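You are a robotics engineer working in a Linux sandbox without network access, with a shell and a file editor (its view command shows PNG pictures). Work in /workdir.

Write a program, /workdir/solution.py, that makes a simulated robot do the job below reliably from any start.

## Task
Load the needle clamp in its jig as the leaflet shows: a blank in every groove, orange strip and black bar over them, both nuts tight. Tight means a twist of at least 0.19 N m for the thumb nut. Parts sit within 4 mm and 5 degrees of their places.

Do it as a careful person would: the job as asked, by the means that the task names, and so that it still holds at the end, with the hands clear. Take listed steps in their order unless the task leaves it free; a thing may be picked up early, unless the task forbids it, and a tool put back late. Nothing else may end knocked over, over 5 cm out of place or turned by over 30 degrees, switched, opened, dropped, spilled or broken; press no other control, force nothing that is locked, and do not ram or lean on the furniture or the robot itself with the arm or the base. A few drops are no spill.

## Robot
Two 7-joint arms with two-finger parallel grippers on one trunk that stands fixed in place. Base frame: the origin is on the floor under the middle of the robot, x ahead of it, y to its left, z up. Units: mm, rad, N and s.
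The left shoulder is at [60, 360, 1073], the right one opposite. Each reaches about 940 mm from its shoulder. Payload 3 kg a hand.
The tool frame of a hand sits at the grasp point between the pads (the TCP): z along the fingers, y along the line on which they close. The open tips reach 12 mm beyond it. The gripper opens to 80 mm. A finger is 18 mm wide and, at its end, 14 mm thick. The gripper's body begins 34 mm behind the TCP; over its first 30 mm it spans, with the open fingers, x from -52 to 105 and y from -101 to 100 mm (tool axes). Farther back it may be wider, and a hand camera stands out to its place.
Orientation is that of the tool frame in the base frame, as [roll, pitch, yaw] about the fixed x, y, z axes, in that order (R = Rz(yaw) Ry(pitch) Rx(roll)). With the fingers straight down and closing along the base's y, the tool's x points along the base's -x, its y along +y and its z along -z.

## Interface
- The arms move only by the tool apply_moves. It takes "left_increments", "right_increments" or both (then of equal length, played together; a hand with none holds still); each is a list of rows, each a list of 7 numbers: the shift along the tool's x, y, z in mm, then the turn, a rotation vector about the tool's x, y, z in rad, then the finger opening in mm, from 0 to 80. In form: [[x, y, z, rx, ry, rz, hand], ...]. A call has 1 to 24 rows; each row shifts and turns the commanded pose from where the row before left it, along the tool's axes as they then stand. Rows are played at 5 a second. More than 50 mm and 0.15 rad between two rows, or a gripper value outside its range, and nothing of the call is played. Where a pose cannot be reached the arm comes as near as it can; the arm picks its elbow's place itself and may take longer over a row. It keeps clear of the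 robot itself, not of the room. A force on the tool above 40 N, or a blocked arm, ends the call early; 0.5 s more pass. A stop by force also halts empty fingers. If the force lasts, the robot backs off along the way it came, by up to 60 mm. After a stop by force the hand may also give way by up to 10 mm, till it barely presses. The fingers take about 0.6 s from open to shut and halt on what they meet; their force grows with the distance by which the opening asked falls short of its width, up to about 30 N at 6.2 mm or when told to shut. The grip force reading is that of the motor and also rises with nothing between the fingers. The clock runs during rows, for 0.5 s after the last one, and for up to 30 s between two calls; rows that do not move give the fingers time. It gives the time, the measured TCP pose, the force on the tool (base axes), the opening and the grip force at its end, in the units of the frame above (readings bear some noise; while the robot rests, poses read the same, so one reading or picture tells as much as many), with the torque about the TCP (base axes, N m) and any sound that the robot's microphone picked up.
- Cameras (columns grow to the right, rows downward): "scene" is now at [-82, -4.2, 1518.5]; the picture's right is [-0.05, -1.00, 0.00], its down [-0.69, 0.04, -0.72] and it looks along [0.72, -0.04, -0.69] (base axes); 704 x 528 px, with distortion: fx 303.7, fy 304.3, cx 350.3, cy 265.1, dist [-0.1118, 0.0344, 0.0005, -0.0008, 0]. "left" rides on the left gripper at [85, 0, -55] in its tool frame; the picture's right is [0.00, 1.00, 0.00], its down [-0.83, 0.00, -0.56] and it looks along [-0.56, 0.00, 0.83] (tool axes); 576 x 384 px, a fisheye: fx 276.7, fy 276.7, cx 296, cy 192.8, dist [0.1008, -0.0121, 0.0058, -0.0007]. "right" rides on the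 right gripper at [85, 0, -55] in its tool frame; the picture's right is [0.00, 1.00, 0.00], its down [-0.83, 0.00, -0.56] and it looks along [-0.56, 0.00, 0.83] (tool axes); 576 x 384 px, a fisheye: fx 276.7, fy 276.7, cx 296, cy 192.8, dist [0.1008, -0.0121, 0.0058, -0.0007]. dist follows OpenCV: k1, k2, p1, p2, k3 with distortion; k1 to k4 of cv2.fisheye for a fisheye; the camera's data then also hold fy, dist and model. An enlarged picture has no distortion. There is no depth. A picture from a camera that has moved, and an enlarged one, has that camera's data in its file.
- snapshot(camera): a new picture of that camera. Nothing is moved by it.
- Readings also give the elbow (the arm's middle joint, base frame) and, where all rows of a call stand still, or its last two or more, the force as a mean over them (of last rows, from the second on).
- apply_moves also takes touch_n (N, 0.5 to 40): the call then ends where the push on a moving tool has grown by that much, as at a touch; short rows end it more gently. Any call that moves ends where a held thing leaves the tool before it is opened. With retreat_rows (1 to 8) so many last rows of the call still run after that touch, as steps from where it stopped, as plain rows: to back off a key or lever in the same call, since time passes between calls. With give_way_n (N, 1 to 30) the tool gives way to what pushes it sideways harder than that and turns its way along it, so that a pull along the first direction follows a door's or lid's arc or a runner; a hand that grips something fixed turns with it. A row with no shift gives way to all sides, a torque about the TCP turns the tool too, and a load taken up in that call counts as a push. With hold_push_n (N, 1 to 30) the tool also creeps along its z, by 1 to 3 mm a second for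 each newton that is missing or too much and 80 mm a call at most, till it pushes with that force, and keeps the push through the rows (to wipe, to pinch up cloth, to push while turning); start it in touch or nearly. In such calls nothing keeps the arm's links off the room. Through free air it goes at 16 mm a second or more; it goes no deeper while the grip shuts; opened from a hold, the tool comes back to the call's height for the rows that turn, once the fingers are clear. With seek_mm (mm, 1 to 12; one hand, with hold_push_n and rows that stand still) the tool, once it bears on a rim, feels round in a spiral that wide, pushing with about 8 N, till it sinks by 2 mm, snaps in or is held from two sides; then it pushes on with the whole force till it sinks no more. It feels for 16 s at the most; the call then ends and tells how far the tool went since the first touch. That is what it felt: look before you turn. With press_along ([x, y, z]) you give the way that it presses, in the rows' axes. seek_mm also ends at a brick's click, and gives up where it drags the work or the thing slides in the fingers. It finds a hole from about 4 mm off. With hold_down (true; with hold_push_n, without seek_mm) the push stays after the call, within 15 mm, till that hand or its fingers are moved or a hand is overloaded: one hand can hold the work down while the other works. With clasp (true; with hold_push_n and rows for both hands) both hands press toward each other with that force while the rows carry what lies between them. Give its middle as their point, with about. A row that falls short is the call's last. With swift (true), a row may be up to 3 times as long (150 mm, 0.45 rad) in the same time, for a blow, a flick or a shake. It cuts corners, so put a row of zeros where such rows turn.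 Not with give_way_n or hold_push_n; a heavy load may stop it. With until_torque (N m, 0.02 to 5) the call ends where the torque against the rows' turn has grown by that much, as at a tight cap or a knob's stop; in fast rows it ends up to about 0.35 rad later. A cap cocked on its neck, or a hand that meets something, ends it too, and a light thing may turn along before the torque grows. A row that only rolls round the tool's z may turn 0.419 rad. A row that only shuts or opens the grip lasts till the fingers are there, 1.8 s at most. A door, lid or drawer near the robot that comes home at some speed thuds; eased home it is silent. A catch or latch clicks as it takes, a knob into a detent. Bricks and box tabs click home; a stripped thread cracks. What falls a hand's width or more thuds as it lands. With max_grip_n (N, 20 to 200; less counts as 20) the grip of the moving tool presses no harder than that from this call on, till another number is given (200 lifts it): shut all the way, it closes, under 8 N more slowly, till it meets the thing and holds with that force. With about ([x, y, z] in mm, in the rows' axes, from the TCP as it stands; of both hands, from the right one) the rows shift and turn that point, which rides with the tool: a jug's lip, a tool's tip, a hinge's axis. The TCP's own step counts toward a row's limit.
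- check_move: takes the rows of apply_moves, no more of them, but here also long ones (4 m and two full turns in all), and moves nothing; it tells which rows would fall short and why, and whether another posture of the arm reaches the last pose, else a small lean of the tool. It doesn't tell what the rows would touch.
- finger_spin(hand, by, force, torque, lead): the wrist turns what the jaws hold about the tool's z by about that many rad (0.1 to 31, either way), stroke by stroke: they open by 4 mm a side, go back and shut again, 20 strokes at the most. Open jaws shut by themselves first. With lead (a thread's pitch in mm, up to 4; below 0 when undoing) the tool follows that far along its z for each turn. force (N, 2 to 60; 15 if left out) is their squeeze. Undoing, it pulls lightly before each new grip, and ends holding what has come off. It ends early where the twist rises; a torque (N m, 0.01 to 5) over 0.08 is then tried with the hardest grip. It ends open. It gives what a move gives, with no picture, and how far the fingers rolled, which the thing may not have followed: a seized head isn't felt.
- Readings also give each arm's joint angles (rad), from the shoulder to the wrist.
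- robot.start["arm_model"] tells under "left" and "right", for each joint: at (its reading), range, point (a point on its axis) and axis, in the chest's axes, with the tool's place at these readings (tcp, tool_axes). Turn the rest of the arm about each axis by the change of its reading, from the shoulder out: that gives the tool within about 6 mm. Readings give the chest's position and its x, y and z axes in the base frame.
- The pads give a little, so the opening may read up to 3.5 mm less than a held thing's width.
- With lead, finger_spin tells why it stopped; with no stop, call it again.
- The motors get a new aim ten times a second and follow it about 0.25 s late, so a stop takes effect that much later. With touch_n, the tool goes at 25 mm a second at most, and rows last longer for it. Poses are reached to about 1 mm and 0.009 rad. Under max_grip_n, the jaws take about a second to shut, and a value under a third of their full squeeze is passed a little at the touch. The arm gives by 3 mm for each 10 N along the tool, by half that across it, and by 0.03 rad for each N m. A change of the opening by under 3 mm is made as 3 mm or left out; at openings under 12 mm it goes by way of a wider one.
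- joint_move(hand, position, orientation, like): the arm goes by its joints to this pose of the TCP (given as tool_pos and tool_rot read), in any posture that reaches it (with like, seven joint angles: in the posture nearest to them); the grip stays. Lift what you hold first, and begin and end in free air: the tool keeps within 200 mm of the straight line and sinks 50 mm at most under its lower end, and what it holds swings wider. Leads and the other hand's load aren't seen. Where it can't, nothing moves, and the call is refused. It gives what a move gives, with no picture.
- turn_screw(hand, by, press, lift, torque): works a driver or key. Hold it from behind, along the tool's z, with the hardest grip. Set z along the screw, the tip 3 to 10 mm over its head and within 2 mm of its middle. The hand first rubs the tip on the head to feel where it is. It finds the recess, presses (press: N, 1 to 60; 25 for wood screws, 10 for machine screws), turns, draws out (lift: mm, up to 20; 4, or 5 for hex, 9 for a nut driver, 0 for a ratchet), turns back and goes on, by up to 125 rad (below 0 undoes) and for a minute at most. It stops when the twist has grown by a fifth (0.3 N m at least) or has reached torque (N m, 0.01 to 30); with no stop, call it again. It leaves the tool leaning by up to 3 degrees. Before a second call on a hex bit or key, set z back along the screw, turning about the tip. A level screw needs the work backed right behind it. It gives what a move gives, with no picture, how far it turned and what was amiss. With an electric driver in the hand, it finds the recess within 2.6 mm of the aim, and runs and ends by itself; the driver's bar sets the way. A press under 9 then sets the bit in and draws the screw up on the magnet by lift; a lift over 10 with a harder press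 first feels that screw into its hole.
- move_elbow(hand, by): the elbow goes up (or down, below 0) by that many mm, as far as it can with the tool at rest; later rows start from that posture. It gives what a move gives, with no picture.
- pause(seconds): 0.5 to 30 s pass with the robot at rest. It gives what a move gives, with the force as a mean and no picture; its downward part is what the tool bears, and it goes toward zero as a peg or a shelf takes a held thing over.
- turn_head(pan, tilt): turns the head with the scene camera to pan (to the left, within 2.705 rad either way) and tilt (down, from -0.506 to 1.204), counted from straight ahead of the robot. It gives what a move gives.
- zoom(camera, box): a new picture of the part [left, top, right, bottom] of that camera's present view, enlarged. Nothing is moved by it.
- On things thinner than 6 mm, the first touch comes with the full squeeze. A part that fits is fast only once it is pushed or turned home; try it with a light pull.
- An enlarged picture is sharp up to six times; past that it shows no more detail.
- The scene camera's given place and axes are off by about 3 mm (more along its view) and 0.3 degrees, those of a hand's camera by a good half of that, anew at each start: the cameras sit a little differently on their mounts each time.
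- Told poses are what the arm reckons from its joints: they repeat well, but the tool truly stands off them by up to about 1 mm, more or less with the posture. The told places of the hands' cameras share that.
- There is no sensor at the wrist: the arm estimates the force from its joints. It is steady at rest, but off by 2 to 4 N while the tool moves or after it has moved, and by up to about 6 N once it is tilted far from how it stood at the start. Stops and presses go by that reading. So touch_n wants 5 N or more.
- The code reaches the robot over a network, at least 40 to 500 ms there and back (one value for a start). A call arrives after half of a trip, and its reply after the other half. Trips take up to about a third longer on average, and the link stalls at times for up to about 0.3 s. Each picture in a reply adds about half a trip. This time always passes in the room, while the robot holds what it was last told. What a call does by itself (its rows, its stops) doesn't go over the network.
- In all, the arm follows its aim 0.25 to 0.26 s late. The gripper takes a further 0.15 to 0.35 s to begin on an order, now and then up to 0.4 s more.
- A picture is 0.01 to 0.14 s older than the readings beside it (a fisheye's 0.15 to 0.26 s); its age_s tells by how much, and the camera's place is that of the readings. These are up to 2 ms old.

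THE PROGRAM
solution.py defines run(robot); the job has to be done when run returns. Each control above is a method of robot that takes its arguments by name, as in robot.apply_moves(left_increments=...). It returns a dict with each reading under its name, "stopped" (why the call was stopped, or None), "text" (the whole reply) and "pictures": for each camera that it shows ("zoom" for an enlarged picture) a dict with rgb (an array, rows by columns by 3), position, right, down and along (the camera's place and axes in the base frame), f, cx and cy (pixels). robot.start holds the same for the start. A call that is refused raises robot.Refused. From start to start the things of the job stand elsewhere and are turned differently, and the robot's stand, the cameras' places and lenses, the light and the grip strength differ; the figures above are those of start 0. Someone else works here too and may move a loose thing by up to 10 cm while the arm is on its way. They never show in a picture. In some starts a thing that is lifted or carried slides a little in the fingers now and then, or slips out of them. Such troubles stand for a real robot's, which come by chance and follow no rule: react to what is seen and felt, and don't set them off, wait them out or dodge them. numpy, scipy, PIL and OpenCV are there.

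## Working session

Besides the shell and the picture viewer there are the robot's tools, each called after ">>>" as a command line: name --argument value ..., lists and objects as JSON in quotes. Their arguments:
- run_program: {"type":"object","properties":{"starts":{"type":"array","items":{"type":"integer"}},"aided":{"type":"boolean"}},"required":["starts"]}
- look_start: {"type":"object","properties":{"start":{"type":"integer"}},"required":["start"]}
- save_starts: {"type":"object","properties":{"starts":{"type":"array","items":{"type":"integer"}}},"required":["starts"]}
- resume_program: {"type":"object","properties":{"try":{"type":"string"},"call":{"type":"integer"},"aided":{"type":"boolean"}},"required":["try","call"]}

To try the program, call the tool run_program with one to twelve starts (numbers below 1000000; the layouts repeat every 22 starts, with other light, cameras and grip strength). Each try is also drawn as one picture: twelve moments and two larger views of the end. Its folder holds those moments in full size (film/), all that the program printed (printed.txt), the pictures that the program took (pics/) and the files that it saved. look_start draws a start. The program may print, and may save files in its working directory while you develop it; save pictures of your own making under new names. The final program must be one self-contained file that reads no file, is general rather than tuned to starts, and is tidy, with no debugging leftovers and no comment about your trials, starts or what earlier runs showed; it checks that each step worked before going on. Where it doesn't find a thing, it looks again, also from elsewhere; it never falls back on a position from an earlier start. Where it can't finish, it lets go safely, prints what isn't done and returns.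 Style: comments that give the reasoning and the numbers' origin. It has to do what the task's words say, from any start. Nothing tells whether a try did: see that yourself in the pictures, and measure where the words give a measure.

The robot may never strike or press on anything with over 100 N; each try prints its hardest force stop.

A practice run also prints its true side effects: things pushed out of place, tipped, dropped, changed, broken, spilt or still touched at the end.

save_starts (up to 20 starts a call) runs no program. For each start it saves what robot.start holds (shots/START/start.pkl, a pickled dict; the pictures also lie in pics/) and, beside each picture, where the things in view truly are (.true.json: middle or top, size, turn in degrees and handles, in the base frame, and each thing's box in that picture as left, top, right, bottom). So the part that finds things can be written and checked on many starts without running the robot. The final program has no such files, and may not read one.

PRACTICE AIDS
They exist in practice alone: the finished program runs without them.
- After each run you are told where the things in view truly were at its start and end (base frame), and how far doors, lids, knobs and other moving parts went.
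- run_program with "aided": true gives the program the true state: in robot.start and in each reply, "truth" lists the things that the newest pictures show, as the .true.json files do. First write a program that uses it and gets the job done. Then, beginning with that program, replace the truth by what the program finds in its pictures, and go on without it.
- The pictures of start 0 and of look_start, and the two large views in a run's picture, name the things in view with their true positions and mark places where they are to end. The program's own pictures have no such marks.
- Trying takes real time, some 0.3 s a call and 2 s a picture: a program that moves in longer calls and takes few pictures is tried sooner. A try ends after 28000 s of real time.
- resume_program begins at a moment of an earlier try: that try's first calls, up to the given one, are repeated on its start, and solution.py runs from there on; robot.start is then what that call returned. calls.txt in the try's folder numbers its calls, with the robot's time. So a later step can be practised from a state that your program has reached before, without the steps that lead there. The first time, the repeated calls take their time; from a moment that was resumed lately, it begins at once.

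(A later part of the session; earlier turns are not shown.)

>>> run_program --starts '[97,110,112,113,116,121]' --aided true

```text
start 97: the program ran to its end; ended at 1805 s after 910 calls; force stops 0; side effects: none; picture: runs/033_start97/film.png
truly, at the start (base frame, mm): grooved clamp jaw middle [648.0, -401.0, 761.0], turned -91.0 degrees; needle blank middle [702.0, 313.0, 762.0], turned -98.0 degrees; needle blank middle [701.0, 295.0, 762.0], turned -98.0 degrees; needle blank middle [699.0, 277.0, 762.0], turned -98.0 degrees; needle blank middle [695.0, 259.0, 762.0], turned -98.0 degrees; needle blank middle [694.0, 241.0, 762.0], turned -98.0 degrees; needle blank middle [692.0, 223.0, 762.0], turned -98.0 degrees; needle blank middle [688.0, 206.0, 762.0], turned -98.0 degrees; needle blank middle [687.0, 188.0, 762.0], turned -98.0 degrees; needle blank middle [685.0, 170.0, 762.0], turned -98.0 degrees; needle blank middle [681.0, 152.0, 762.0], turned -98.0 degrees; pressure strip middle [744.0, -357.0, 763.0], turned -91.0 degrees; clamp bar middle [804.0, -358.0, 765.0], turned -91.0 degrees; thumb nut middle [884.0, -275.0, 746.0], turned -62.0 degrees; thumb nut middle [943.0, -336.0, 746.0], turned -98.0 degrees; blank pallet middle [693.0, 232.0, 752.0], turned -98.0 degrees
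truly, at the end (base frame, mm): grooved clamp jaw middle [816.0, -50.0, 771.0], turned -90.0 degrees; needle blank middle [776.0, -131.0, 764.0], turned -90.0 degrees; needle blank middle [776.0, -113.0, 764.0], turned -90.0 degrees; needle blank middle [776.0, -95.0, 764.0], turned -90.0 degrees; needle blank middle [777.0, -77.0, 764.0], turned -90.0 degrees; needle blank middle [775.0, -59.0, 764.0], turned -90.0 degrees; needle blank middle [776.0, -41.0, 764.0], turned -90.0 degrees; needle blank middle [777.0, -23.0, 764.0], turned 90.0 degrees; needle blank middle [776.0, -5.0, 764.0], turned 90.0 degrees; needle blank middle [777.0, 13.0, 764.0], turned -90.0 degrees; needle blank middle [777.0, 31.0, 764.0], turned -90.0 degrees; pressure strip middle [807.0, -50.0, 768.0], turned -90.0 degrees; clamp bar middle [808.0, -50.0, 776.0], turned -90.0 degrees; thumb nut middle [807.0, -160.0, 787.0], turned -90.0 degrees; thumb nut middle [807.0, 61.0, 788.0], turned 31.0 degrees; blank pallet middle [693.0, 232.0, 752.0], turned -98.0 degrees
#0 drops {'nut': (1, 0.61)}
#52 dropped nut 1 near [ 700. -165.  818.]
#53 Mishap: the nut 1 slipped out of the right hand.
#910 Not done: nut 1 is not tight.

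start 110: the program ran to its end; ended at 274 s after 118 calls; force stops 0; side effects: none; picture: runs/033_start110/film.png
truly, at the start (base frame, mm): grooved clamp jaw middle [639.0, -316.0, 761.0], turned -78.0 degrees; needle blank middle [709.0, 307.0, 762.0], turned -90.0 degrees; needle blank middle [710.0, 289.0, 762.0], turned -90.0 degrees; needle blank middle [711.0, 271.0, 762.0], turned -90.0 degrees; needle blank middle [708.0, 253.0, 762.0], turned -90.0 degrees; needle blank middle [709.0, 235.0, 762.0], turned -90.0 degrees; needle blank middle [710.0, 217.0, 762.0], turned -90.0 degrees; needle blank middle [708.0, 199.0, 762.0], turned -90.0 degrees; needle blank middle [709.0, 181.0, 762.0], turned -90.0 degrees; needle blank middle [710.0, 163.0, 762.0], turned -90.0 degrees; needle blank middle [708.0, 145.0, 762.0], turned -90.0 degrees; pressure strip middle [748.0, -381.0, 763.0], turned -95.0 degrees; clamp bar middle [807.0, -386.0, 765.0], turned -95.0 degrees; thumb nut middle [877.0, -288.0, 746.0], turned -110.0 degrees; thumb nut middle [899.0, -339.0, 746.0], turned -83.0 degrees; blank pallet middle [709.0, 226.0, 752.0], turned -90.0 degrees
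truly, at the end (base frame, mm): grooved clamp jaw middle [679.0, -216.0, 767.0], turned -86.0 degrees; needle blank middle [709.0, 307.0, 762.0], turned -90.0 degrees; needle blank middle [710.0, 289.0, 762.0], turned -90.0 degrees; needle blank middle [711.0, 271.0, 762.0], turned -90.0 degrees; needle blank middle [708.0, 253.0, 762.0], turned -90.0 degrees; needle blank middle [709.0, 235.0, 762.0], turned -90.0 degrees; needle blank middle [710.0, 217.0, 762.0], turned -90.0 degrees; needle blank middle [708.0, 199.0, 762.0], turned -90.0 degrees; needle blank middle [709.0, 181.0, 762.0], turned -90.0 degrees; needle blank middle [710.0, 163.0, 762.0], turned -90.0 degrees; needle blank middle [708.0, 145.0, 762.0], turned -90.0 degrees; pressure strip middle [752.0, -382.0, 763.0], turned -98.0 degrees; clamp bar middle [807.0, -386.0, 765.0], turned -95.0 degrees; thumb nut middle [636.0, -50.0, 746.0], turned 70.0 degrees; thumb nut middle [636.0, -115.0, 746.0], turned -86.0 degrees; blank pallet middle [709.0, 226.0, 752.0], turned -90.0 degrees
#0 drops {'jaw': (0, 0.54), 'strip': (0, 0.47), 'nut': (0, 0.53)}
#37 dropped nut 0 near [ 725. -139.  818.]
#38 Mishap: the nut 0 slipped out of the right hand.
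#78 dropped jaw near [ 751. -151.  819.]
#79 Mishap: the jaw slipped out of the right hand.
#91 Mishap: there is no room to take the jaw.
#97 Mishap: there is no room to take the jaw.
#103 Mishap: there is no room to take the jaw.
#109 Mishap: there is no room to take the jaw.
#115 Mishap: there is no room to take the jaw.
#115 Stopped: there is no room to take the jaw.
#118 Not done: jaw is not in place; blank in groove 0 is not in place; blank in groove 1 is not in place; blank in groove 2 is not in place; blank in groove 3 is not in place; blank in groove 4 is not in place; blank in groove 5 is not in place; blank in groove 6 is not in place; blank in groove 7 is not in place; blank in groove 8 is not in place; blank in groove 9 is not in place; strip is not in place; bar is not in place; nut 0 is not in place; nut 1 is not in place; nut 0 is not tight; nut 1 is not tight.

start 112: the program ran to its end; ended at 1165 s after 422 calls; force stops 0; side effects: none; picture: runs/033_start112/film.png
truly, at the start (base frame, mm): grooved clamp jaw middle [613.0, -396.0, 761.0], turned -79.0 degrees; needle blank middle [799.0, 318.0, 762.0], turned -88.0 degrees; needle blank middle [800.0, 300.0, 762.0], turned -88.0 degrees; needle blank middle [802.0, 282.0, 762.0], turned -88.0 degrees; needle blank middle [801.0, 264.0, 762.0], turned -88.0 degrees; needle blank middle [802.0, 246.0, 762.0], turned -88.0 degrees; needle blank middle [804.0, 228.0, 762.0], turned -88.0 degrees; needle blank middle [803.0, 210.0, 762.0], turned -88.0 degrees; needle blank middle [805.0, 192.0, 762.0], turned -88.0 degrees; needle blank middle [806.0, 174.0, 762.0], turned -88.0 degrees; needle blank middle [805.0, 156.0, 762.0], turned -88.0 degrees; pressure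 strip middle [734.0, -316.0, 763.0], turned -94.0 degrees; clamp bar middle [794.0, -320.0, 765.0], turned -94.0 degrees; thumb nut middle [904.0, -159.0, 746.0], turned -104.0 degrees; thumb nut middle [902.0, -345.0, 746.0], turned -92.0 degrees; strip rest middle [764.0, -318.0, 750.0], turned -94.0 degrees
truly, at the end (base frame, mm): grooved clamp jaw middle [816.0, -50.0, 771.0], turned -90.0 degrees; needle blank middle [777.0, -131.0, 764.0], turned -90.0 degrees; needle blank middle [776.0, -113.0, 764.0], turned -90.0 degrees; needle blank middle [777.0, -95.0, 764.0], turned -90.0 degrees; needle blank middle [778.0, -77.0, 764.0], turned -90.0 degrees; needle blank middle [777.0, -59.0, 764.0], turned -90.0 degrees; needle blank middle [778.0, -41.0, 764.0], turned -90.0 degrees; needle blank middle [777.0, -23.0, 764.0], turned -90.0 degrees; needle blank middle [777.0, -5.0, 764.0], turned -90.0 degrees; needle blank middle [777.0, 13.0, 764.0], turned -90.0 degrees; needle blank middle [777.0, 31.0, 764.0], turned -90.0 degrees; pressure strip middle [808.0, -50.0, 768.0], turned -90.0 degrees; clamp bar middle [808.0, -49.0, 776.0], turned -90.0 degrees; thumb nut middle [807.0, -160.0, 787.0], turned -127.0 degrees; thumb nut middle [807.0, 60.0, 787.0], turned -125.0 degrees; strip rest middle [764.0, -318.0, 750.0], turned -94.0 degrees
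#0 drops {'nut': (1, 0.68)}
#58 dropped nut 1 near [ 624. -141.  818.]
#59 Mishap: the nut 1 slipped out of the right hand.
#422 The clamp is loaded. The nuts took 0.39 and 0.33 N m.

start 113: the program ran to its end; ended at 1063 s after 432 calls; force stops 0; side effects: none; picture: runs/033_start113/film.png
truly, at the start (base frame, mm): grooved clamp jaw middle [599.0, -357.0, 761.0], turned -82.0 degrees; needle blank middle [632.0, 301.0, 762.0], turned -58.0 degrees; needle blank middle [643.0, 286.0, 762.0], turned -58.0 degrees; needle blank middle [653.0, 271.0, 762.0], turned -58.0 degrees; needle blank middle [661.0, 255.0, 762.0], turned -58.0 degrees; needle blank middle [672.0, 240.0, 762.0], turned -58.0 degrees; needle blank middle [682.0, 226.0, 762.0], turned -58.0 degrees; needle blank middle [690.0, 209.0, 762.0], turned -58.0 degrees; needle blank middle [700.0, 195.0, 762.0], turned -58.0 degrees; needle blank middle [711.0, 180.0, 762.0], turned -58.0 degrees; needle blank middle [719.0, 164.0, 762.0], turned -58.0 degrees; pressure strip middle [723.0, -358.0, 763.0], turned -92.0 degrees; clamp bar middle [783.0, -360.0, 765.0], turned -92.0 degrees; thumb nut middle [845.0, -298.0, 746.0], turned -90.0 degrees; thumb nut middle [892.0, -275.0, 746.0], turned -82.0 degrees; blank pallet middle [676.0, 233.0, 752.0], turned -58.0 degrees
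truly, at the end (base frame, mm): grooved clamp jaw middle [816.0, -50.0, 771.0], turned -90.0 degrees; needle blank middle [777.0, -131.0, 764.0], turned -90.0 degrees; needle blank middle [776.0, -113.0, 764.0], turned -90.0 degrees; needle blank middle [777.0, -94.0, 764.0], turned -90.0 degrees; needle blank middle [775.0, -77.0, 764.0], turned -90.0 degrees; needle blank middle [776.0, -59.0, 764.0], turned -90.0 degrees; needle blank middle [776.0, -41.0, 764.0], turned -90.0 degrees; needle blank middle [776.0, -23.0, 764.0], turned -90.0 degrees; needle blank middle [777.0, -5.0, 764.0], turned -90.0 degrees; needle blank middle [775.0, 13.0, 764.0], turned -90.0 degrees; needle blank middle [776.0, 31.0, 764.0], turned -90.0 degrees; pressure strip middle [807.0, -49.0, 768.0], turned -90.0 degrees; clamp bar middle [808.0, -49.0, 776.0], turned -90.0 degrees; thumb nut middle [807.0, 60.0, 787.0], turned -119.0 degrees; thumb nut middle [807.0, -160.0, 787.0], turned -111.0 degrees; blank pallet middle [675.0, 234.0, 752.0], turned -58.0 degrees
#0 drops {'nut': (1, 0.5)}
#48 dropped nut 1 near [ 724. -194.  818.]
#49 Mishap: the nut 1 slipped out of the right hand.
#432 The clamp is loaded. The nuts took 0.37 and 0.37 N m.

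start 116: the program ran to its end; ended at 1225 s after 449 calls; force stops 0; side effects: none; picture: runs/033_start116/film.png
truly, at the start (base frame, mm): grooved clamp jaw middle [654.0, -393.0, 761.0], turned -86.0 degrees; needle blank middle [800.0, 351.0, 762.0], turned -107.0 degrees; needle blank middle [796.0, 334.0, 762.0], turned -107.0 degrees; needle blank middle [792.0, 316.0, 762.0], turned -107.0 degrees; needle blank middle [785.0, 299.0, 762.0], turned -107.0 degrees; needle blank middle [781.0, 282.0, 762.0], turned -107.0 degrees; needle blank middle [776.0, 264.0, 762.0], turned -107.0 degrees; needle blank middle [769.0, 248.0, 762.0], turned -107.0 degrees; needle blank middle [765.0, 230.0, 762.0], turned -107.0 degrees; needle blank middle [761.0, 213.0, 762.0], turned -107.0 degrees; needle blank middle [754.0, 196.0, 762.0], turned -107.0 degrees; pressure strip middle [756.0, -337.0, 763.0], turned -91.0 degrees; clamp bar middle [815.0, -338.0, 765.0], turned -91.0 degrees; thumb nut middle [936.0, -271.0, 746.0], turned -96.0 degrees; thumb nut middle [910.0, -333.0, 746.0], turned -93.0 degrees; strip rest middle [785.0, -337.0, 750.0], turned -91.0 degrees
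truly, at the end (base frame, mm): grooved clamp jaw middle [816.0, -50.0, 771.0], turned -90.0 degrees; needle blank middle [776.0, -131.0, 764.0], turned -90.0 degrees; needle blank middle [776.0, -113.0, 764.0], turned -90.0 degrees; needle blank middle [777.0, -95.0, 764.0], turned -90.0 degrees; needle blank middle [775.0, -77.0, 764.0], turned -90.0 degrees; needle blank middle [777.0, -59.0, 764.0], turned -90.0 degrees; needle blank middle [776.0, -41.0, 764.0], turned -90.0 degrees; needle blank middle [777.0, -23.0, 764.0], turned -90.0 degrees; needle blank middle [776.0, -5.0, 764.0], turned -90.0 degrees; needle blank middle [777.0, 13.0, 764.0], turned -90.0 degrees; needle blank middle [776.0, 31.0, 764.0], turned -90.0 degrees; pressure strip middle [807.0, -50.0, 768.0], turned -90.0 degrees; clamp bar middle [807.0, -50.0, 776.0], turned -90.0 degrees; thumb nut middle [807.0, -160.0, 787.0], turned -122.0 degrees; thumb nut middle [807.0, 60.0, 787.0], turned -132.0 degrees; blank pallet middle [778.0, 273.0, 752.0], turned -107.0 degrees
#0 drops {'nut': (0, 0.39)}
#35 dropped nut 0 near [ 799. -173.  819.]
#36 Mishap: the nut 0 slipped out of the right hand.
#299 left stopped in row 7 (left hand): the held thing left the tool; the commanded pose is now the measured one
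#299 Mishap: the nut 1 slipped out of the left hand.
#449 The clamp is loaded. The nuts took 0.31 and 0.26 N m.

start 121: the program ran to its end; ended at 763 s after 352 calls; force stops 0; side effects: none; picture: runs/033_start121/film.png
truly, at the start (base frame, mm): grooved clamp jaw middle [616.0, -376.0, 761.0], turned -85.0 degrees; needle blank middle [767.0, 324.0, 762.0], turned -98.0 degrees; needle blank middle [765.0, 306.0, 762.0], turned -98.0 degrees; needle blank middle [764.0, 288.0, 762.0], turned -98.0 degrees; needle blank middle [760.0, 270.0, 762.0], turned -98.0 degrees; needle blank middle [758.0, 252.0, 762.0], turned -98.0 degrees; needle blank middle [757.0, 234.0, 762.0], turned -98.0 degrees; needle blank middle [752.0, 217.0, 762.0], turned -98.0 degrees; needle blank middle [751.0, 199.0, 762.0], turned -98.0 degrees; needle blank middle [750.0, 181.0, 762.0], turned -98.0 degrees; needle blank middle [745.0, 163.0, 762.0], turned -98.0 degrees; pressure strip middle [733.0, -400.0, 763.0], turned -75.0 degrees; clamp bar middle [791.0, -384.0, 765.0], turned -75.0 degrees; thumb nut middle [902.0, -191.0, 746.0], turned -116.0 degrees; thumb nut middle [876.0, -321.0, 746.0], turned -79.0 degrees; blank pallet middle [757.0, 243.0, 752.0], turned -98.0 degrees
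truly, at the end (base frame, mm): grooved clamp jaw middle [816.0, -50.0, 771.0], turned -90.0 degrees; needle blank middle [777.0, -131.0, 764.0], turned -90.0 degrees; needle blank middle [776.0, -113.0, 764.0], turned -90.0 degrees; needle blank middle [777.0, -95.0, 764.0], turned -90.0 degrees; needle blank middle [776.0, -77.0, 764.0], turned -90.0 degrees; needle blank middle [776.0, -59.0, 764.0], turned -90.0 degrees; needle blank middle [776.0, -41.0, 764.0], turned -90.0 degrees; needle blank middle [776.0, -23.0, 764.0], turned -90.0 degrees; needle blank middle [777.0, -5.0, 764.0], turned -90.0 degrees; needle blank middle [777.0, 13.0, 764.0], turned -90.0 degrees; needle blank middle [777.0, 31.0, 764.0], turned -90.0 degrees; pressure strip middle [808.0, -50.0, 768.0], turned -90.0 degrees; clamp bar middle [797.0, -226.0, 759.0], turned -62.0 degrees; thumb nut middle [638.0, -114.0, 746.0], turned -116.0 degrees; thumb nut middle [637.0, -49.0, 746.0], turned -78.0 degrees; strip rest middle [762.0, -392.0, 750.0], turned -75.0 degrees
#0 drops {'bar': (0, 0.59), 'nut': (1, 0.33)}
#45 dropped nut 1 near [ 823. -168.  819.]
#46 Mishap: the nut 1 slipped out of the right hand.
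#257 dropped bar near [ 803. -117.  818.]
#258 Mishap: the bar slipped out of the right hand.
#282 Mishap: the bar is not where it was.
#299 Mishap: the bar is not where it was.
#315 Mishap: the bar is not where it was.
#332 Mishap: the bar is not where it was.
#349 Mishap: the bar is not where it was.
#349 Stopped: the bar is not where it was.
#352 Not done: bar is not in place; nut 0 is not in place; nut 1 is not in place; nut 0 is not tight; nut 1 is not tight.
```

```bash
cd /workdir; ls; wc -l src/*.py; cat src/70_job.py
```

```text
dev
ov.py
pics
runs
shots
solution.py
src
start0
  131 src/10_geometry.py
  219 src/20_vision.py
  195 src/30_parts.py
  108 src/40_spot.py
  194 src/50_arm.py
  521 src/60_bench.py
  543 src/70_job.py
 1911 total
# ---------------------------------------------------------------------------
# Grasps, in the frame of the part, each list with the best first.
# ---------------------------------------------------------------------------

NUT_OPENING, FALLEN_NUT_OPENING = 38, 31  # a fallen nut may lie close by other things
BLANK_OPENING, BLANK_RELEASE = 10, 7


def flat_opening(name):
    return round(width_of(name) + 11)


@functools.lru_cache(None)
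def flat_grasps(name):
    """Ways to hold the jaw, the strip or the bar across its width.

    Near the middle its weight doesn't twist it. The nod lifts the camera, so that a stud or
    a hole comes into view, and, like the cant, brings the wrist nearer to the shoulder.
    """
    middle, thick, heights = {"jaw": (0, 12, [2.0]), "strip": (15, STRIP_THICK, [-1.0, 1.0]),
                              "bar": (15, BAR_THICK, [0.5, 1.2, 3.0])}[name]

    def cost(side, along, nod, cant, height):
        return 5 * side + abs(along - middle) / 6 + (along / 25) ** 2 + abs(nod - 27) / 6 + cant + height

    ways = itertools.product(SIDES, span(105, 15), (10, 20, 27), (0, 2, 4, 7, 10), heights)
    return [tips_at(grasp((0, -side * along, 0), 90 * side, nod, -side * cant), height, width_of(name))
            for side, along, nod, cant, height in sorted(ways, key=lambda way: cost(*way))
            # The cant lifts one finger, which still needs 3 mm of the part's side.
            if height + (width_of(name) + FINGER) * np.sin(cant * DEG) <= thick - 3]


@functools.lru_cache(None)
def blank_grasps():
    """Ways to take a blank. A finger is too thick to fit between two of them, so the hand cants
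    toward the side that is free. The tips reach as far below its middle as there is room for."""
    def cost(along, nod, cant, depth):
        return abs(along + 4) / 4 + abs(nod - 14) / 2 + abs(cant - (27 if depth > 3 else 0)) / 2 - 3 * depth

    ways = itertools.product((-4, 0, 3, -8, -20, -32, 20), (14, 17, 20, 5), (27, 25, 23, 12, 0, -12, -25),
                             (4.5, 3.5, 2.0, 1.0))
    return [turn(X, -cant * DEG) @ tips_at(grasp((along, 0, 0), 0, -nod), -depth, 0)
            for along, nod, cant, depth in sorted(ways, key=lambda way: cost(*way))]


@functools.lru_cache(None)
def far_nut_grasps():
    """Ways to take a nut that lies far off: with the fingertips, the hand leaning, its camera on top."""
    def cost(yaw, nod, out):
        return abs(yaw) / 4 + abs(nod - 28) + 6 * out

    ways = itertools.product(span(90, 10), range(5, 50, 5), (0, 3))
    return [tips_at(grasp((0, 0, 0), 180 + yaw, nod) @ shift(x=-out, z=-6.5 - out / 2), 2.0, NUT_OPENING)
            for yaw, nod, out in sorted(ways, key=lambda way: cost(*way))]


@functools.lru_cache(None)
def fallen_nut_grasps():
    """Ways to take a nut across its wheel from any side. The hand can lean 50 degrees one way and 35 the other."""
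    ways = itertools.product((8, 5, 11), ((0, 6.5), (5, 8), (-5, 8), (0, 9.5)), sorted(span(90, 15), key=abs),
                             span(145, 5), (0, 180))
    return [grasp((0, 0, height), yaw + roll, nod) @ shift(x=-x, z=-z) for height, (x, z), roll, nod, yaw in ways]


# The tips end level with the wheel's underside, so that they stay off the bar when the nut is down.
NUT_GRASP = tips_at(grasp((0, 0, 0), 0), 3.5, NUT_OPENING)


# ---------------------------------------------------------------------------
# The job.
# ---------------------------------------------------------------------------

NUTS = ("nut 0", "nut 1")
TIGHT = 0.19  # N m, as the task asks
DOWN_AT = 2.2  # mm: seen aslant, a nut on the bar seems up to 1.8 high; one that hasn't caught the thread, 6
# Where to aim a nut, in mm off its stud. Seen aslant, a nut that is right over it seems a little short of it,
# by an amount that varies. The bore takes the stud's tip from 1.2 mm off, so the aims lie that far apart.
NUT_AIMS = ((-0.7, 0), (-1.9, 0), (0.5, 0), (-0.7, 1.2), (-0.7, -1.2))


def in_groove(k):
    return f"blank in groove {k}"


class Job(Bench):
    def __init__(self, robot):
        super().__init__(robot)
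        self.twist = dict.fromkeys(NUTS, 0.0)  # the most that each nut has taken

    def seat(self, name):
        """Where a part belongs, in the jig's frame. The jaw has some play, and the rest go by it."""
        jaw = self.seated.get("jaw", np.eye(4))
        if name == "jaw":
            return np.eye(4)
        if name in NUTS:
            return jaw @ shift(*STUDS[NUTS.index(name)], STRIP_SEAT + STRIP_THICK + BAR_THICK)
        return jaw @ shift(x=STUDS[0, 0], z=STRIP_SEAT + (name == "bar") * STRIP_THICK)

    def put_aside(self, name, grasps, opening, lies=(np.eye(4),)):
        """Move a thing to the free table in front of the jig, into the first of these poses that a hand can give it."""
        in_front = inv(level(self.jig)) @ self.free_spot(name)

        def there(lie):
            return level(self.jig) @ in_front @ lie

        def relief(T):  # a nut is between the fingers; a long part may be in the hand's way itself
            return Relief(self.table, self.things(name) if name in NUTS else {**self.things(), name: T})

        def clear(arm, grasps, *poses):
            return self.clear_grasps(arm, grasps, opening, [(T, relief(T)) for T in poses])

        takes = {arm: list(clear(arm, grasps, self.loose[name])) for arm in self.arms_for(self.loose[name][:3, 3])}
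        ways = list(itertools.product(lies, takes))
        lie, arm = next(((lie, arm) for lie, arm in ways for _ in clear(arm, takes[arm], there(lie))), ways[0])
        self.take(arm, name, opening, lambda: next(clear(arm, grasps, self.loose[name], there(lie)), None))
        self.set_down(arm, there(lie))
        if shape_of(name) is NUT:
            self.look_again(arm.look(bounds(name, there(lie))), name)

    # -- The jaw, the strip and the bar -------------------------------------

    def note_seated(self, name, T):
        """Count a part as seated if this pose of it is in its place."""
        T = inv(self.jig) @ T
        # The pocket has 2.6 mm of play. A part that has missed it, or a stud, lies 8 mm too high or more.
        if (np.abs(bounds(name, T) - bounds(name, self.seat(name))) < (3, 3, 5)).all():
            self.seated[name] = flat((*T[:2, 3], self.seat(name)[2, 3]), heading(T))
            self.loose.pop(name, None)
            self.missing.pop(name, None)
        return name in self.seated

    def is_seated(self, name):
        """Find a part, and tell if it lies in its place."""
        if name in self.missing and self.sits(name):
            return True
        self.find(name)
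        if name != "jaw" and abs(heading(inv(self.jig) @ self.loose[name])) > np.pi / 2:  # either way round will do
            self.loose[name] = self.loose[name] @ turn(Z, np.pi)
        return self.note_seated(name, self.loose[name])

    def threaded(self, view, name):
        """Whether the strip's or the bar's colour runs from stud to stud, and both studs stand out of it."""
        face = apply(self.jig @ self.seat(name), box(span(8, 8), span(100, 4), [shape_of(name).thick]))
        tips = [box(x + span(1, 1), [y], STUD_TOP - np.arange(8)) for x, y in STUDS]
        face, tips = view.project(face[None]), view.project(apply(self.jig @ self.seated["jaw"], tips))
        mask = colour_mask(view, "orange" if name == "strip" else "dark", self.table)
        # Steel has about twice the blue of the orange or the black.
        blue = np.median(view.sample(tips)[..., 2], axis=1) / np.median(view.sample(face)[..., 2])
        return cv2.remap(mask, face.astype(np.float32), None, cv2.INTER_LINEAR).mean() > 0.9 and blue.min() > 1.3

    def sits(self, name):
        """Look whether a part lies in its place. With an end on a stud or a block, it shows mm out of line."""
        view = self.overlook(self.right, (self.jig @ self.seat(name))[:3, 3])
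        self.register(self.among(view, {name: self.jig @ self.seat(name)}))
        # At this height it can't be off along its length, and the bar's ends hardly show against the jig.
        shape = copy.copy(shape_of(name))
        shape.ends = None
        T, share = refine([self.among(view, self.things("jig"))], shape, self.jig @ self.seat(name), 3, rise=0)
        return (share > FOUND if name == "jaw" else self.threaded(view, name)) and self.note_seated(name, T)

    def flat_grasp(self, name):
        """The best grasp with which the right hand can bring the part to its seat, or None."""
        # The strip and the bar can be let go from higher up: the studs lead them.
        there = raised(self.jig @ self.seat(name), 0 if name == "jaw" else 8)
        ends = [(there, Relief(self.table, {**self.things(), name: there})),
                (self.loose[name], Relief(self.table, self.things()))]
        # Held near an end, it may sag, and its far end is out of sight.
        grasps = [G for G in flat_grasps(name) if abs(G[1, 3]) < 50]
        return self.clear_grasp(self.right, grasps, flat_opening(name), ends)

    def see_held(self, arm):
        """Find the held part and the jig in one picture, so that the camera's own errors drop out.

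        Gives the part's pose. It can slide and turn between the pads.
        """
        view, shape, spread = arm.look(), shape_of(arm.load), [1, 3, 2, 0.04, 0.03, 0.01]
        T, share = fit([view], shape, view.hand @ arm.held, spread, 2.0)
        if share < SURE:
            slid = search([view], shape, view.hand @ arm.held, grid_moves(y=(12, 1), z=(8, 1), rx=(0.2, 0.0125)), 0.7)
            T, share = max((T, share), fit([view], shape, slid, spread, 2.0), key=lambda found: found[1])
        if share < FOUND:
            raise Mishap(f"the {arm.load} has shifted in the fingers")
        arm.held = inv(view.hand) @ T
        self.register(self.among(view, {arm.load: T}))
        return T

    def set_flat(self, arm):
        """Carry the part over its seat, line it up by eye, lower it and let go."""
        name, misses = arm.load, 0
        # It hovers 7 mm over what it has to find: the pocket's blocks or the studs.
        hover = (8 if name == "jaw" else STUD_TOP) + 7 - self.seat(name)[2, 3]
        self.travel(arm, raised(self.jig @ self.seat(name) @ inv(arm.held), hover))
        for _ in range(2 * TRIES):
            T = self.see_held(arm)
            # A tilt about its length is the hand's cant, which is needed to reach.
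            seat = self.jig @ self.seat(name)
            seat = seat @ turn(Y, rotvec(inv(seat) @ T)[1])
            goal = seat @ inv(T) @ arm.pose
            off = np.abs(bounds(name, raised(seat, hover)) - bounds(name, T)).max(0)
            if misses == 2 or off[2] > 20 or not arm.reaches(raised(goal, -4) @ shift(z=-4)):
                break
            arm.correct(raised(goal, hover))
            if (off > (1.0, 1.0, 3.0)).any():
                continue
            if name != "jaw":  # the far finger has to stay over the jaw's teeth, which are 20 mm high
                goal = max(goal, tips_at(goal, self.jig[2, 3] + 21, arm.width), key=lambda G: G[2, 3])
            # The lead-ins rub with a few N, so it takes a little more to count as a touch.
            arm.feel(raised(arm.aim, goal[2, 3] - arm.pose[2, 3] - (2 if name == "jaw" else 0)), TOUCH + 2)
            if arm.pose[2, 3] < goal[2, 3] + 3:
                self.missing[name] = self.jig @ self.seat(name)
                arm.open()
                arm.rise(70)
                return
            misses += 1
            arm.rise(goal[2, 3] + hover - arm.pose[2, 3])
        raise Mishap(f"the {name} won't go into its place as it is held")

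    def install(self, name):
        """Bring the jaw, the strip or the bar from where it lies to its place, and look that it is there."""
        if self.is_seated(name):
            return
        if self.flat_grasp(name) is None:
            self.put_aside(name, flat_grasps(name), flat_opening(name))
        self.take(self.right, name, flat_opening(name), lambda: self.flat_grasp(name))
        self.set_flat(self.right)
        if not self.sits(name):
            raise Mishap(f"the {name} doesn't lie in its place")

    # -- The blanks ---------------------------------------------------------

    def groove(self, k):
        return self.jig @ self.seated["jaw"] @ pose(BLANK_SEAT + Y * GROOVES[k])

    def empty_grooves(self):
        return [k for k in range(len(GROOVES)) if in_groove(k) not in self.seated]

    def gleams_in(self, view, k):
        # The stretch between the comb and the jaw has the dark plate behind it.
        return gleam(view, self.groove(k), -42, 5) > GLEAMS

    def inspect_grooves(self, arm):
        """Look which grooves have a blank. From two sides, one that lies too high shows out of line."""
        filled = np.ones(len(GROOVES), bool)
        for side in (arm.sign, -arm.sign):
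            view = self.overlook(arm, apply(self.jig, (-37, 90 * side, 0)))
            self.register(view)
            filled &= [self.gleams_in(view, k) for k in range(len(GROOVES))]
        for k in range(len(GROOVES)):
            self.seated.pop(in_groove(k), None)
            if filled[k]:
                self.seated[in_groove(k)] = inv(self.jig) @ self.groove(k)

    def release_pose(self, arm, k, held, relief):
        """Where the hand lets a blank go over groove k: as low as the neighbours allow. None if nowhere."""
        ways = []
        for cant in (27, 24, 21, 18, 12, 6, 0):
            goal = self.groove(k) @ turn(X, -cant * DEG) @ inv(unrolled(held, -Z))
            drop = max(0.8, 0.5 - relief.gap(apply(goal, hand_cloud(BLANK_RELEASE))))
            # The teeth are 8 mm high, and lead it from about there.
            if drop < 12 and arm.reaches(goal) and arm.reaches(raised(goal, 40)):
                ways.append((drop + cant / 20, raised(goal, drop)))
        return min(ways, key=lambda way: way[0])[1] if ways else None

    def blank_grasp(self, arm, name, k):
        """The hand's pose for taking this blank to groove k, or None."""
        T, relief = self.things()[name], Relief(self.table, self.things(name))
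        for G in blank_grasps():
            if self.clear_grasp(arm, [G], BLANK_OPENING, [(T, relief)]) is not None \
                    and self.release_pose(arm, k, inv(G), relief) is not None:
                return T @ G
        return None

    def take_blank(self, arm, name, k):
        """Pick a blank up: one of the pallet's stock, or one that lies loose."""
        def plan(name):
            goal = self.blank_grasp(arm, name, k)
            if goal is None:
                raise Mishap("there is no room to take the next blank")
            return goal

        arm.opening, arm.closed = BLANK_OPENING, False
        self.travel(arm, raised(plan(name), 35))
        view = arm.look()
        if name in self.stock:
            self.look_again(view, "pallet")
            self.loose["blank"] = self.loose["pallet"] @ self.stock.pop(name)
        was = self.missing["blank"] = self.loose.pop("blank")
        T, share = refine_blank(view, was, 12 if name == "blank" else 5)
        if share < FOUND:
            raise Mishap("the next blank is not where it should be")
        self.loose["blank"] = unrolled(T)
        self.grab(arm, "blank", plan("blank"))

    def set_blank(self, arm, k):
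        """Carry the blank to groove k, let it go there, and look that it lies in it."""
        def plan():
            goal = self.release_pose(arm, k, arm.held, Relief(self.table, self.things()))
            if goal is None:
                raise Mishap("the blank can't be put into its groove as it is held")
            return goal

        # From this height its near end shows against the dark plate, and tells if it has slid.
        self.travel(arm, raised(plan(), 25))
        view = arm.look()
        self.register(self.among(view, {"blank": view.hand @ arm.held}))
        T, share = refine_blank(view, view.hand @ arm.held, 10)
        if share > FOUND:
            arm.held = arm.held @ shift(x=(inv(view.hand @ arm.held) @ T)[0, 3])
        goal = plan()
        arm.correct(raised(goal, 12))
        if arm.feel(goal @ inv(arm.pose) @ arm.aim) and arm.pose[2, 3] > goal[2, 3] + 4:
            raise Mishap("the blank met something on its way into the groove")
        self.missing["blank"] = self.groove(k)
        arm.open(BLANK_RELEASE)
        arm.rise(40)
        view = arm.look()
        self.register(view)
        if not self.gleams_in(view, k):
            raise Mishap("the blank doesn't lie in its groove")
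        self.seated[in_groove(k)] = inv(self.jig) @ self.groove(k)
        del self.missing["blank"]

    def load_blank(self):
        """Fill the first empty groove. Both rows are worked from one end, so the hand has a free side to cant to."""
        if "blank" in self.missing and "blank" not in self.loose:
            # One that has gone astray may lie in the way of the others, or in a groove after all.
            self.inspect_grooves(self.left)
            if len(self.empty_grooves()) > len(self.stock):
                self.find_over(self.missing["blank"][:3, 3], "blank")
            self.missing.pop("blank", None)
        if not self.empty_grooves():
            return
        name = "blank" if "blank" in self.loose or not self.stock else list(self.stock)[-1]
        self.find("pallet" if name in self.stock else name)
        k = self.empty_grooves()[0]
        arm = self.left if self.blank_grasp(self.left, name, k) is not None else self.right
        self.take_blank(arm, name, k)
        self.set_blank(arm, k)

    def cover_blanks(self):
        """See to it that each groove has its blank, and only then lay the strip over them."""
        if self.is_seated("strip"):
            return
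        # Dropped on the jig, it may hide the blanks, or be in their way if some are still to go in.
        x, y, _ = apply(inv(self.jig) @ self.loose["strip"], underside("strip")).T
        if ((x > -115) & (x < (30 if self.empty_grooves() else -30)) & (np.abs(y) < 100)).any():
            self.put_aside("strip", flat_grasps("strip"), flat_opening("strip"))
            self.inspect_grooves(self.left)
        for _ in self.empty_grooves():
            self.persist(self.load_blank)
        self.inspect_grooves(self.left)
        if self.empty_grooves():
            raise Mishap("a groove is without its blank")
        self.install("strip")

    # -- The nuts -----------------------------------------------------------

    def spinner(self, name):
        """The arm that can stand most nearly upright over this nut's stud, and its pose there."""
        place = apply(self.jig @ self.seat(name), NUT_GRASP[:3, 3])
        for lean in np.arange(0, 8, 0.5) * DEG:
            for arm in self.arms_for(place):
                T = pointing(place, 0, lean * unit((place - arm.shoulder)[:2]))
                if arm.reaches(T):
                    return arm, T
        raise Stuck("a stud is out of reach")

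    def nut_grasp(self, arm, name, grasps, things):
        """The first of these grasps for an upright nut that is clear of the things, or None."""
        if tilt(self.loose[name]) > LEVEL:
            return None
        return self.clear_grasp(arm, grasps, NUT_OPENING, [(self.loose[name], Relief(self.table, things))])

    def stand_up(self, name):
        """Fetch a nut that has fallen, and turn it as far toward standing on its boss as one grasp allows."""
        other = NUTS[1 - NUTS.index(name)]
        near = other in self.loose and norm((self.loose[other] - self.loose[name])[:2, 3]) < 55
        if near and tilt(self.loose[other]) < LEVEL:
            self.put_aside(other, far_nut_grasps(), NUT_OPENING)  # it is where a finger has to go
        if tilt(self.loose[name]) > 170 * DEG:
            self.loose[name] = flat(self.loose[name][:3, 3]) @ turn(X, np.pi)
        # Let go 3 mm over the table and up to 15 degrees short, it falls the rest of the way.
        lies = [turn(Z, yaw * DEG) @ turn(Y, lie * DEG) for lie in (0, 15, 90, 100, 180) for yaw in (180, 0, 90, -90)]
        lies = [raised(T, 3 - bounds(name, T)[:, 2].min()) for T in lies]
        self.put_aside(name, fallen_nut_grasps(), FALLEN_NUT_OPENING, lies)

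    def fetch_nut(self, name):
        """Bring a nut to where it can be taken from straight above, unless it is there or on its stud."""
        if name in self.seated:
            return
        self.find(name)
        off = (inv(self.jig @ self.seat(name)) @ self.loose[name])[:2, 3]
        if "bar" in self.seated and norm(off) < 4 and tilt(self.loose[name]) < 15 * DEG:
            self.seated[name] = raised(self.seat(name), STUD_OUT - NUT_BORE)
            del self.loose[name]
            return
        for _ in range(TRIES):
            in_the_way = self.on_jig(name) and "bar" not in self.seated
            if not in_the_way and self.nut_grasp(self.spinner(name)[0], name, [NUT_GRASP], self.things()) is not None:
                return
            arm = self.arms_for(self.loose[name][:3, 3])[0]
            if self.nut_grasp(arm, name, far_nut_grasps(), self.things(name)) is None:
                self.stand_up(name)
            else:
                self.put_aside(name, far_nut_grasps(), NUT_OPENING)
        raise Mishap(f"{name} can't be brought within reach")

    def on_jig(self, name):
        """Whether a nut lies on the jig's plate, or leans on it."""
        return (np.abs(apply(inv(self.jig), self.loose[name][:3, 3])[:2] - (-37, 0)) < (95, 163)).all()

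    def fetch_nut_early(self, name):
        """Fetch a nut before the clamp stands in the hand's way to it. One that other parts hem in has to wait."""
        self.find(name)
        if self.on_jig(name) or self.nut_grasp(self.right, name, far_nut_grasps(), self.things()) is not None:
            self.fetch_nut(name)

    def see_nut(self, arm, name, near, rise):
        """Find a nut and its stud in one picture. Gives the nut's place in the frame of its seat."""
        view = arm.look()
        T, share = refine([view], NUT, near, 3, rise)
        if share < FOUND:
            raise Mishap(f"{name} doesn't show as it should")
        self.register(self.among(view, {"nut": T}))
        return (inv(self.jig @ self.seat(name)) @ T)[:3, 3]

    def start_nut(self, name):
        """Take a nut, line it up with its stud by eye, set it over the stud's tip and give it two turns."""
        arm, upright = self.spinner(name)
        self.take(arm, name, NUT_OPENING, lambda: self.nut_grasp(arm, name, [NUT_GRASP], self.things()))
        self.travel(arm, raised(upright, STUD_OUT + 17))
        misses = 0
        for _ in range(3 * TRIES):
            place = self.see_nut(arm, name, arm.pose @ arm.held, 2.0)
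            off = self.jig[:2, :2] @ (NUT_AIMS[misses % len(NUT_AIMS)] - place[:2])
            # Friction makes the arm overshoot small steps, so it gets a little less than the whole.
            arm.move(shift(*0.8 * off) @ arm.aim)
            if norm(off) < 1.0:
                start = arm.pose[2, 3]
                arm.feel(raised(arm.aim, STUD_OUT - NUT_BORE - 4 - place[2]))
                if place[2] + arm.pose[2, 3] - start < STUD_OUT - NUT_BORE + 2:
                    self.seated[name] = raised(self.seat(name), STUD_OUT - NUT_BORE - 2)
                    arm.spin(2)
                    return
                misses += 1
                arm.rise(start - arm.pose[2, 3])
        raise Mishap(f"{name} won't go over its stud")

    def nut_height(self, name):
        """Look how high over the bar a nut stands on its stud."""
        arm, upright = self.spinner(name)
        arm.opening, arm.closed = NUT_OPENING, False
        self.travel(arm, raised(upright, 25))
        self.missing[name] = self.jig @ self.seated.pop(name)
        height = max(self.see_nut(arm, name, self.missing[name], 4.0)[2], 0)
        self.seated[name] = raised(self.seat(name), height)
        del self.missing[name]
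        return height

    def straddle(self, name):
        """Lower the open fingers round a nut on its stud. Gives the arm."""
        arm, upright = self.spinner(name)
        goal = raised(upright, self.seated[name][2, 3] - self.seat(name)[2, 3])
        if arm.feel(goal) and arm.pose[2, 3] > goal[2, 3] + 3:
            raise Mishap(f"the fingers met something on their way to {name}")
        return arm

    def run_down(self, name):
        """Screw a nut down onto the bar: a mm for each turn, and half a turn more."""
        self.fetch_nut(name)
        if name not in self.seated:
            self.start_nut(name)
        height = self.nut_height(name)
        for _ in range(TRIES):
            # The hand wanders off the nut by about a mm in 2.5 turns, and is then centred anew.
            turns = min(height + 0.5, 2.5)
            hard = self.straddle(name).spin(turns)
            before, height = height, self.nut_height(name)
            if height < DOWN_AT and (hard or turns > before):
                return
            if height > DOWN_AT and before - height < turns / 3:
                self.straddle(name).spin(-1)  # a turn back lets a thread that has run askew drop in
                break
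        raise Mishap(f"{name} doesn't go down its thread")

    def wring(self, arm):
        """Turn the nut on with the hardest grip, till the pads slip. Gives the twist that it took."""
        # The wrist's own friction adds about 0.1 N m to the reading, so it first rolls the same way, empty.
        arm.move(arm.aim @ turn(Z, -45 * DEG))
        idle = arm.twists(15).mean()
        arm.shut()
        # A nut that is down is tight 20 degrees later, and the pads' hold on its knurl peaks every 30.
        twists = arm.twists(30) - idle
        arm.open()
        # Each step's reading is off by some 0.06 N m, and a peak is five steps wide.
        return np.convolve(twists, np.ones(5) / 5, "valid").max()

    def tighten(self, name):
        for _ in range(TRIES):
            if name not in self.seated or self.nut_height(name) > DOWN_AT:
                self.run_down(name)
            arm = self.straddle(name)
            self.twist[name] = max(self.twist[name], self.wring(arm))
            if self.twist[name] > TIGHT + 0.02:  # that much is for the scatter that is left
                return
            arm.spin(1, force=60.0)  # it isn't quite down, or the grip is weak and needs all that it has

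    # -- The whole ----------------------------------------------------------

    def work(self):
        self.persist(self.survey)
        for name in NUTS:
            self.persist(self.fetch_nut_early, name)
        self.persist(self.install, "jaw")
        self.persist(self.cover_blanks)
        self.persist(self.install, "bar")
        # Both nuts are run down before either gets its last twist, so that the bar presses evenly.
        for step, names in ((self.fetch_nut, NUTS), (self.run_down, NUTS), (self.tighten, NUTS[::-1])):
            for name in names:
                self.persist(step, name)
        self.persist(self.inspect_grooves, self.right)  # this fits the jaw, the strip and the bar, too

    def stand_back(self):
        for arm in (self.left, self.right):
            self.park(arm)

    def undone(self):
        parts = ["jaw", *map(in_groove, range(len(GROOVES))), "strip", "bar", *NUTS]
        return [f"{name} is not in place" for name in parts if name not in self.seated] \
            + [f"{name} is not tight" for name in NUTS if self.twist[name] < TIGHT]


def run(robot):
    job = Job(robot)
    for stage in (job.work, functools.partial(job.persist, job.stand_back)):
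        try:
            stage()
        except Exception as trouble:  # whatever has ended the work, the hands still let go and stand back
            print(f"Stopped: {trouble}.")
    if job.undone():
        print(f"Not done: {'; '.join(job.undone())}.")
    else:
        print("The clamp is loaded. The nuts took {:.2f} and {:.2f} N m.".format(*job.twist.values()))
```

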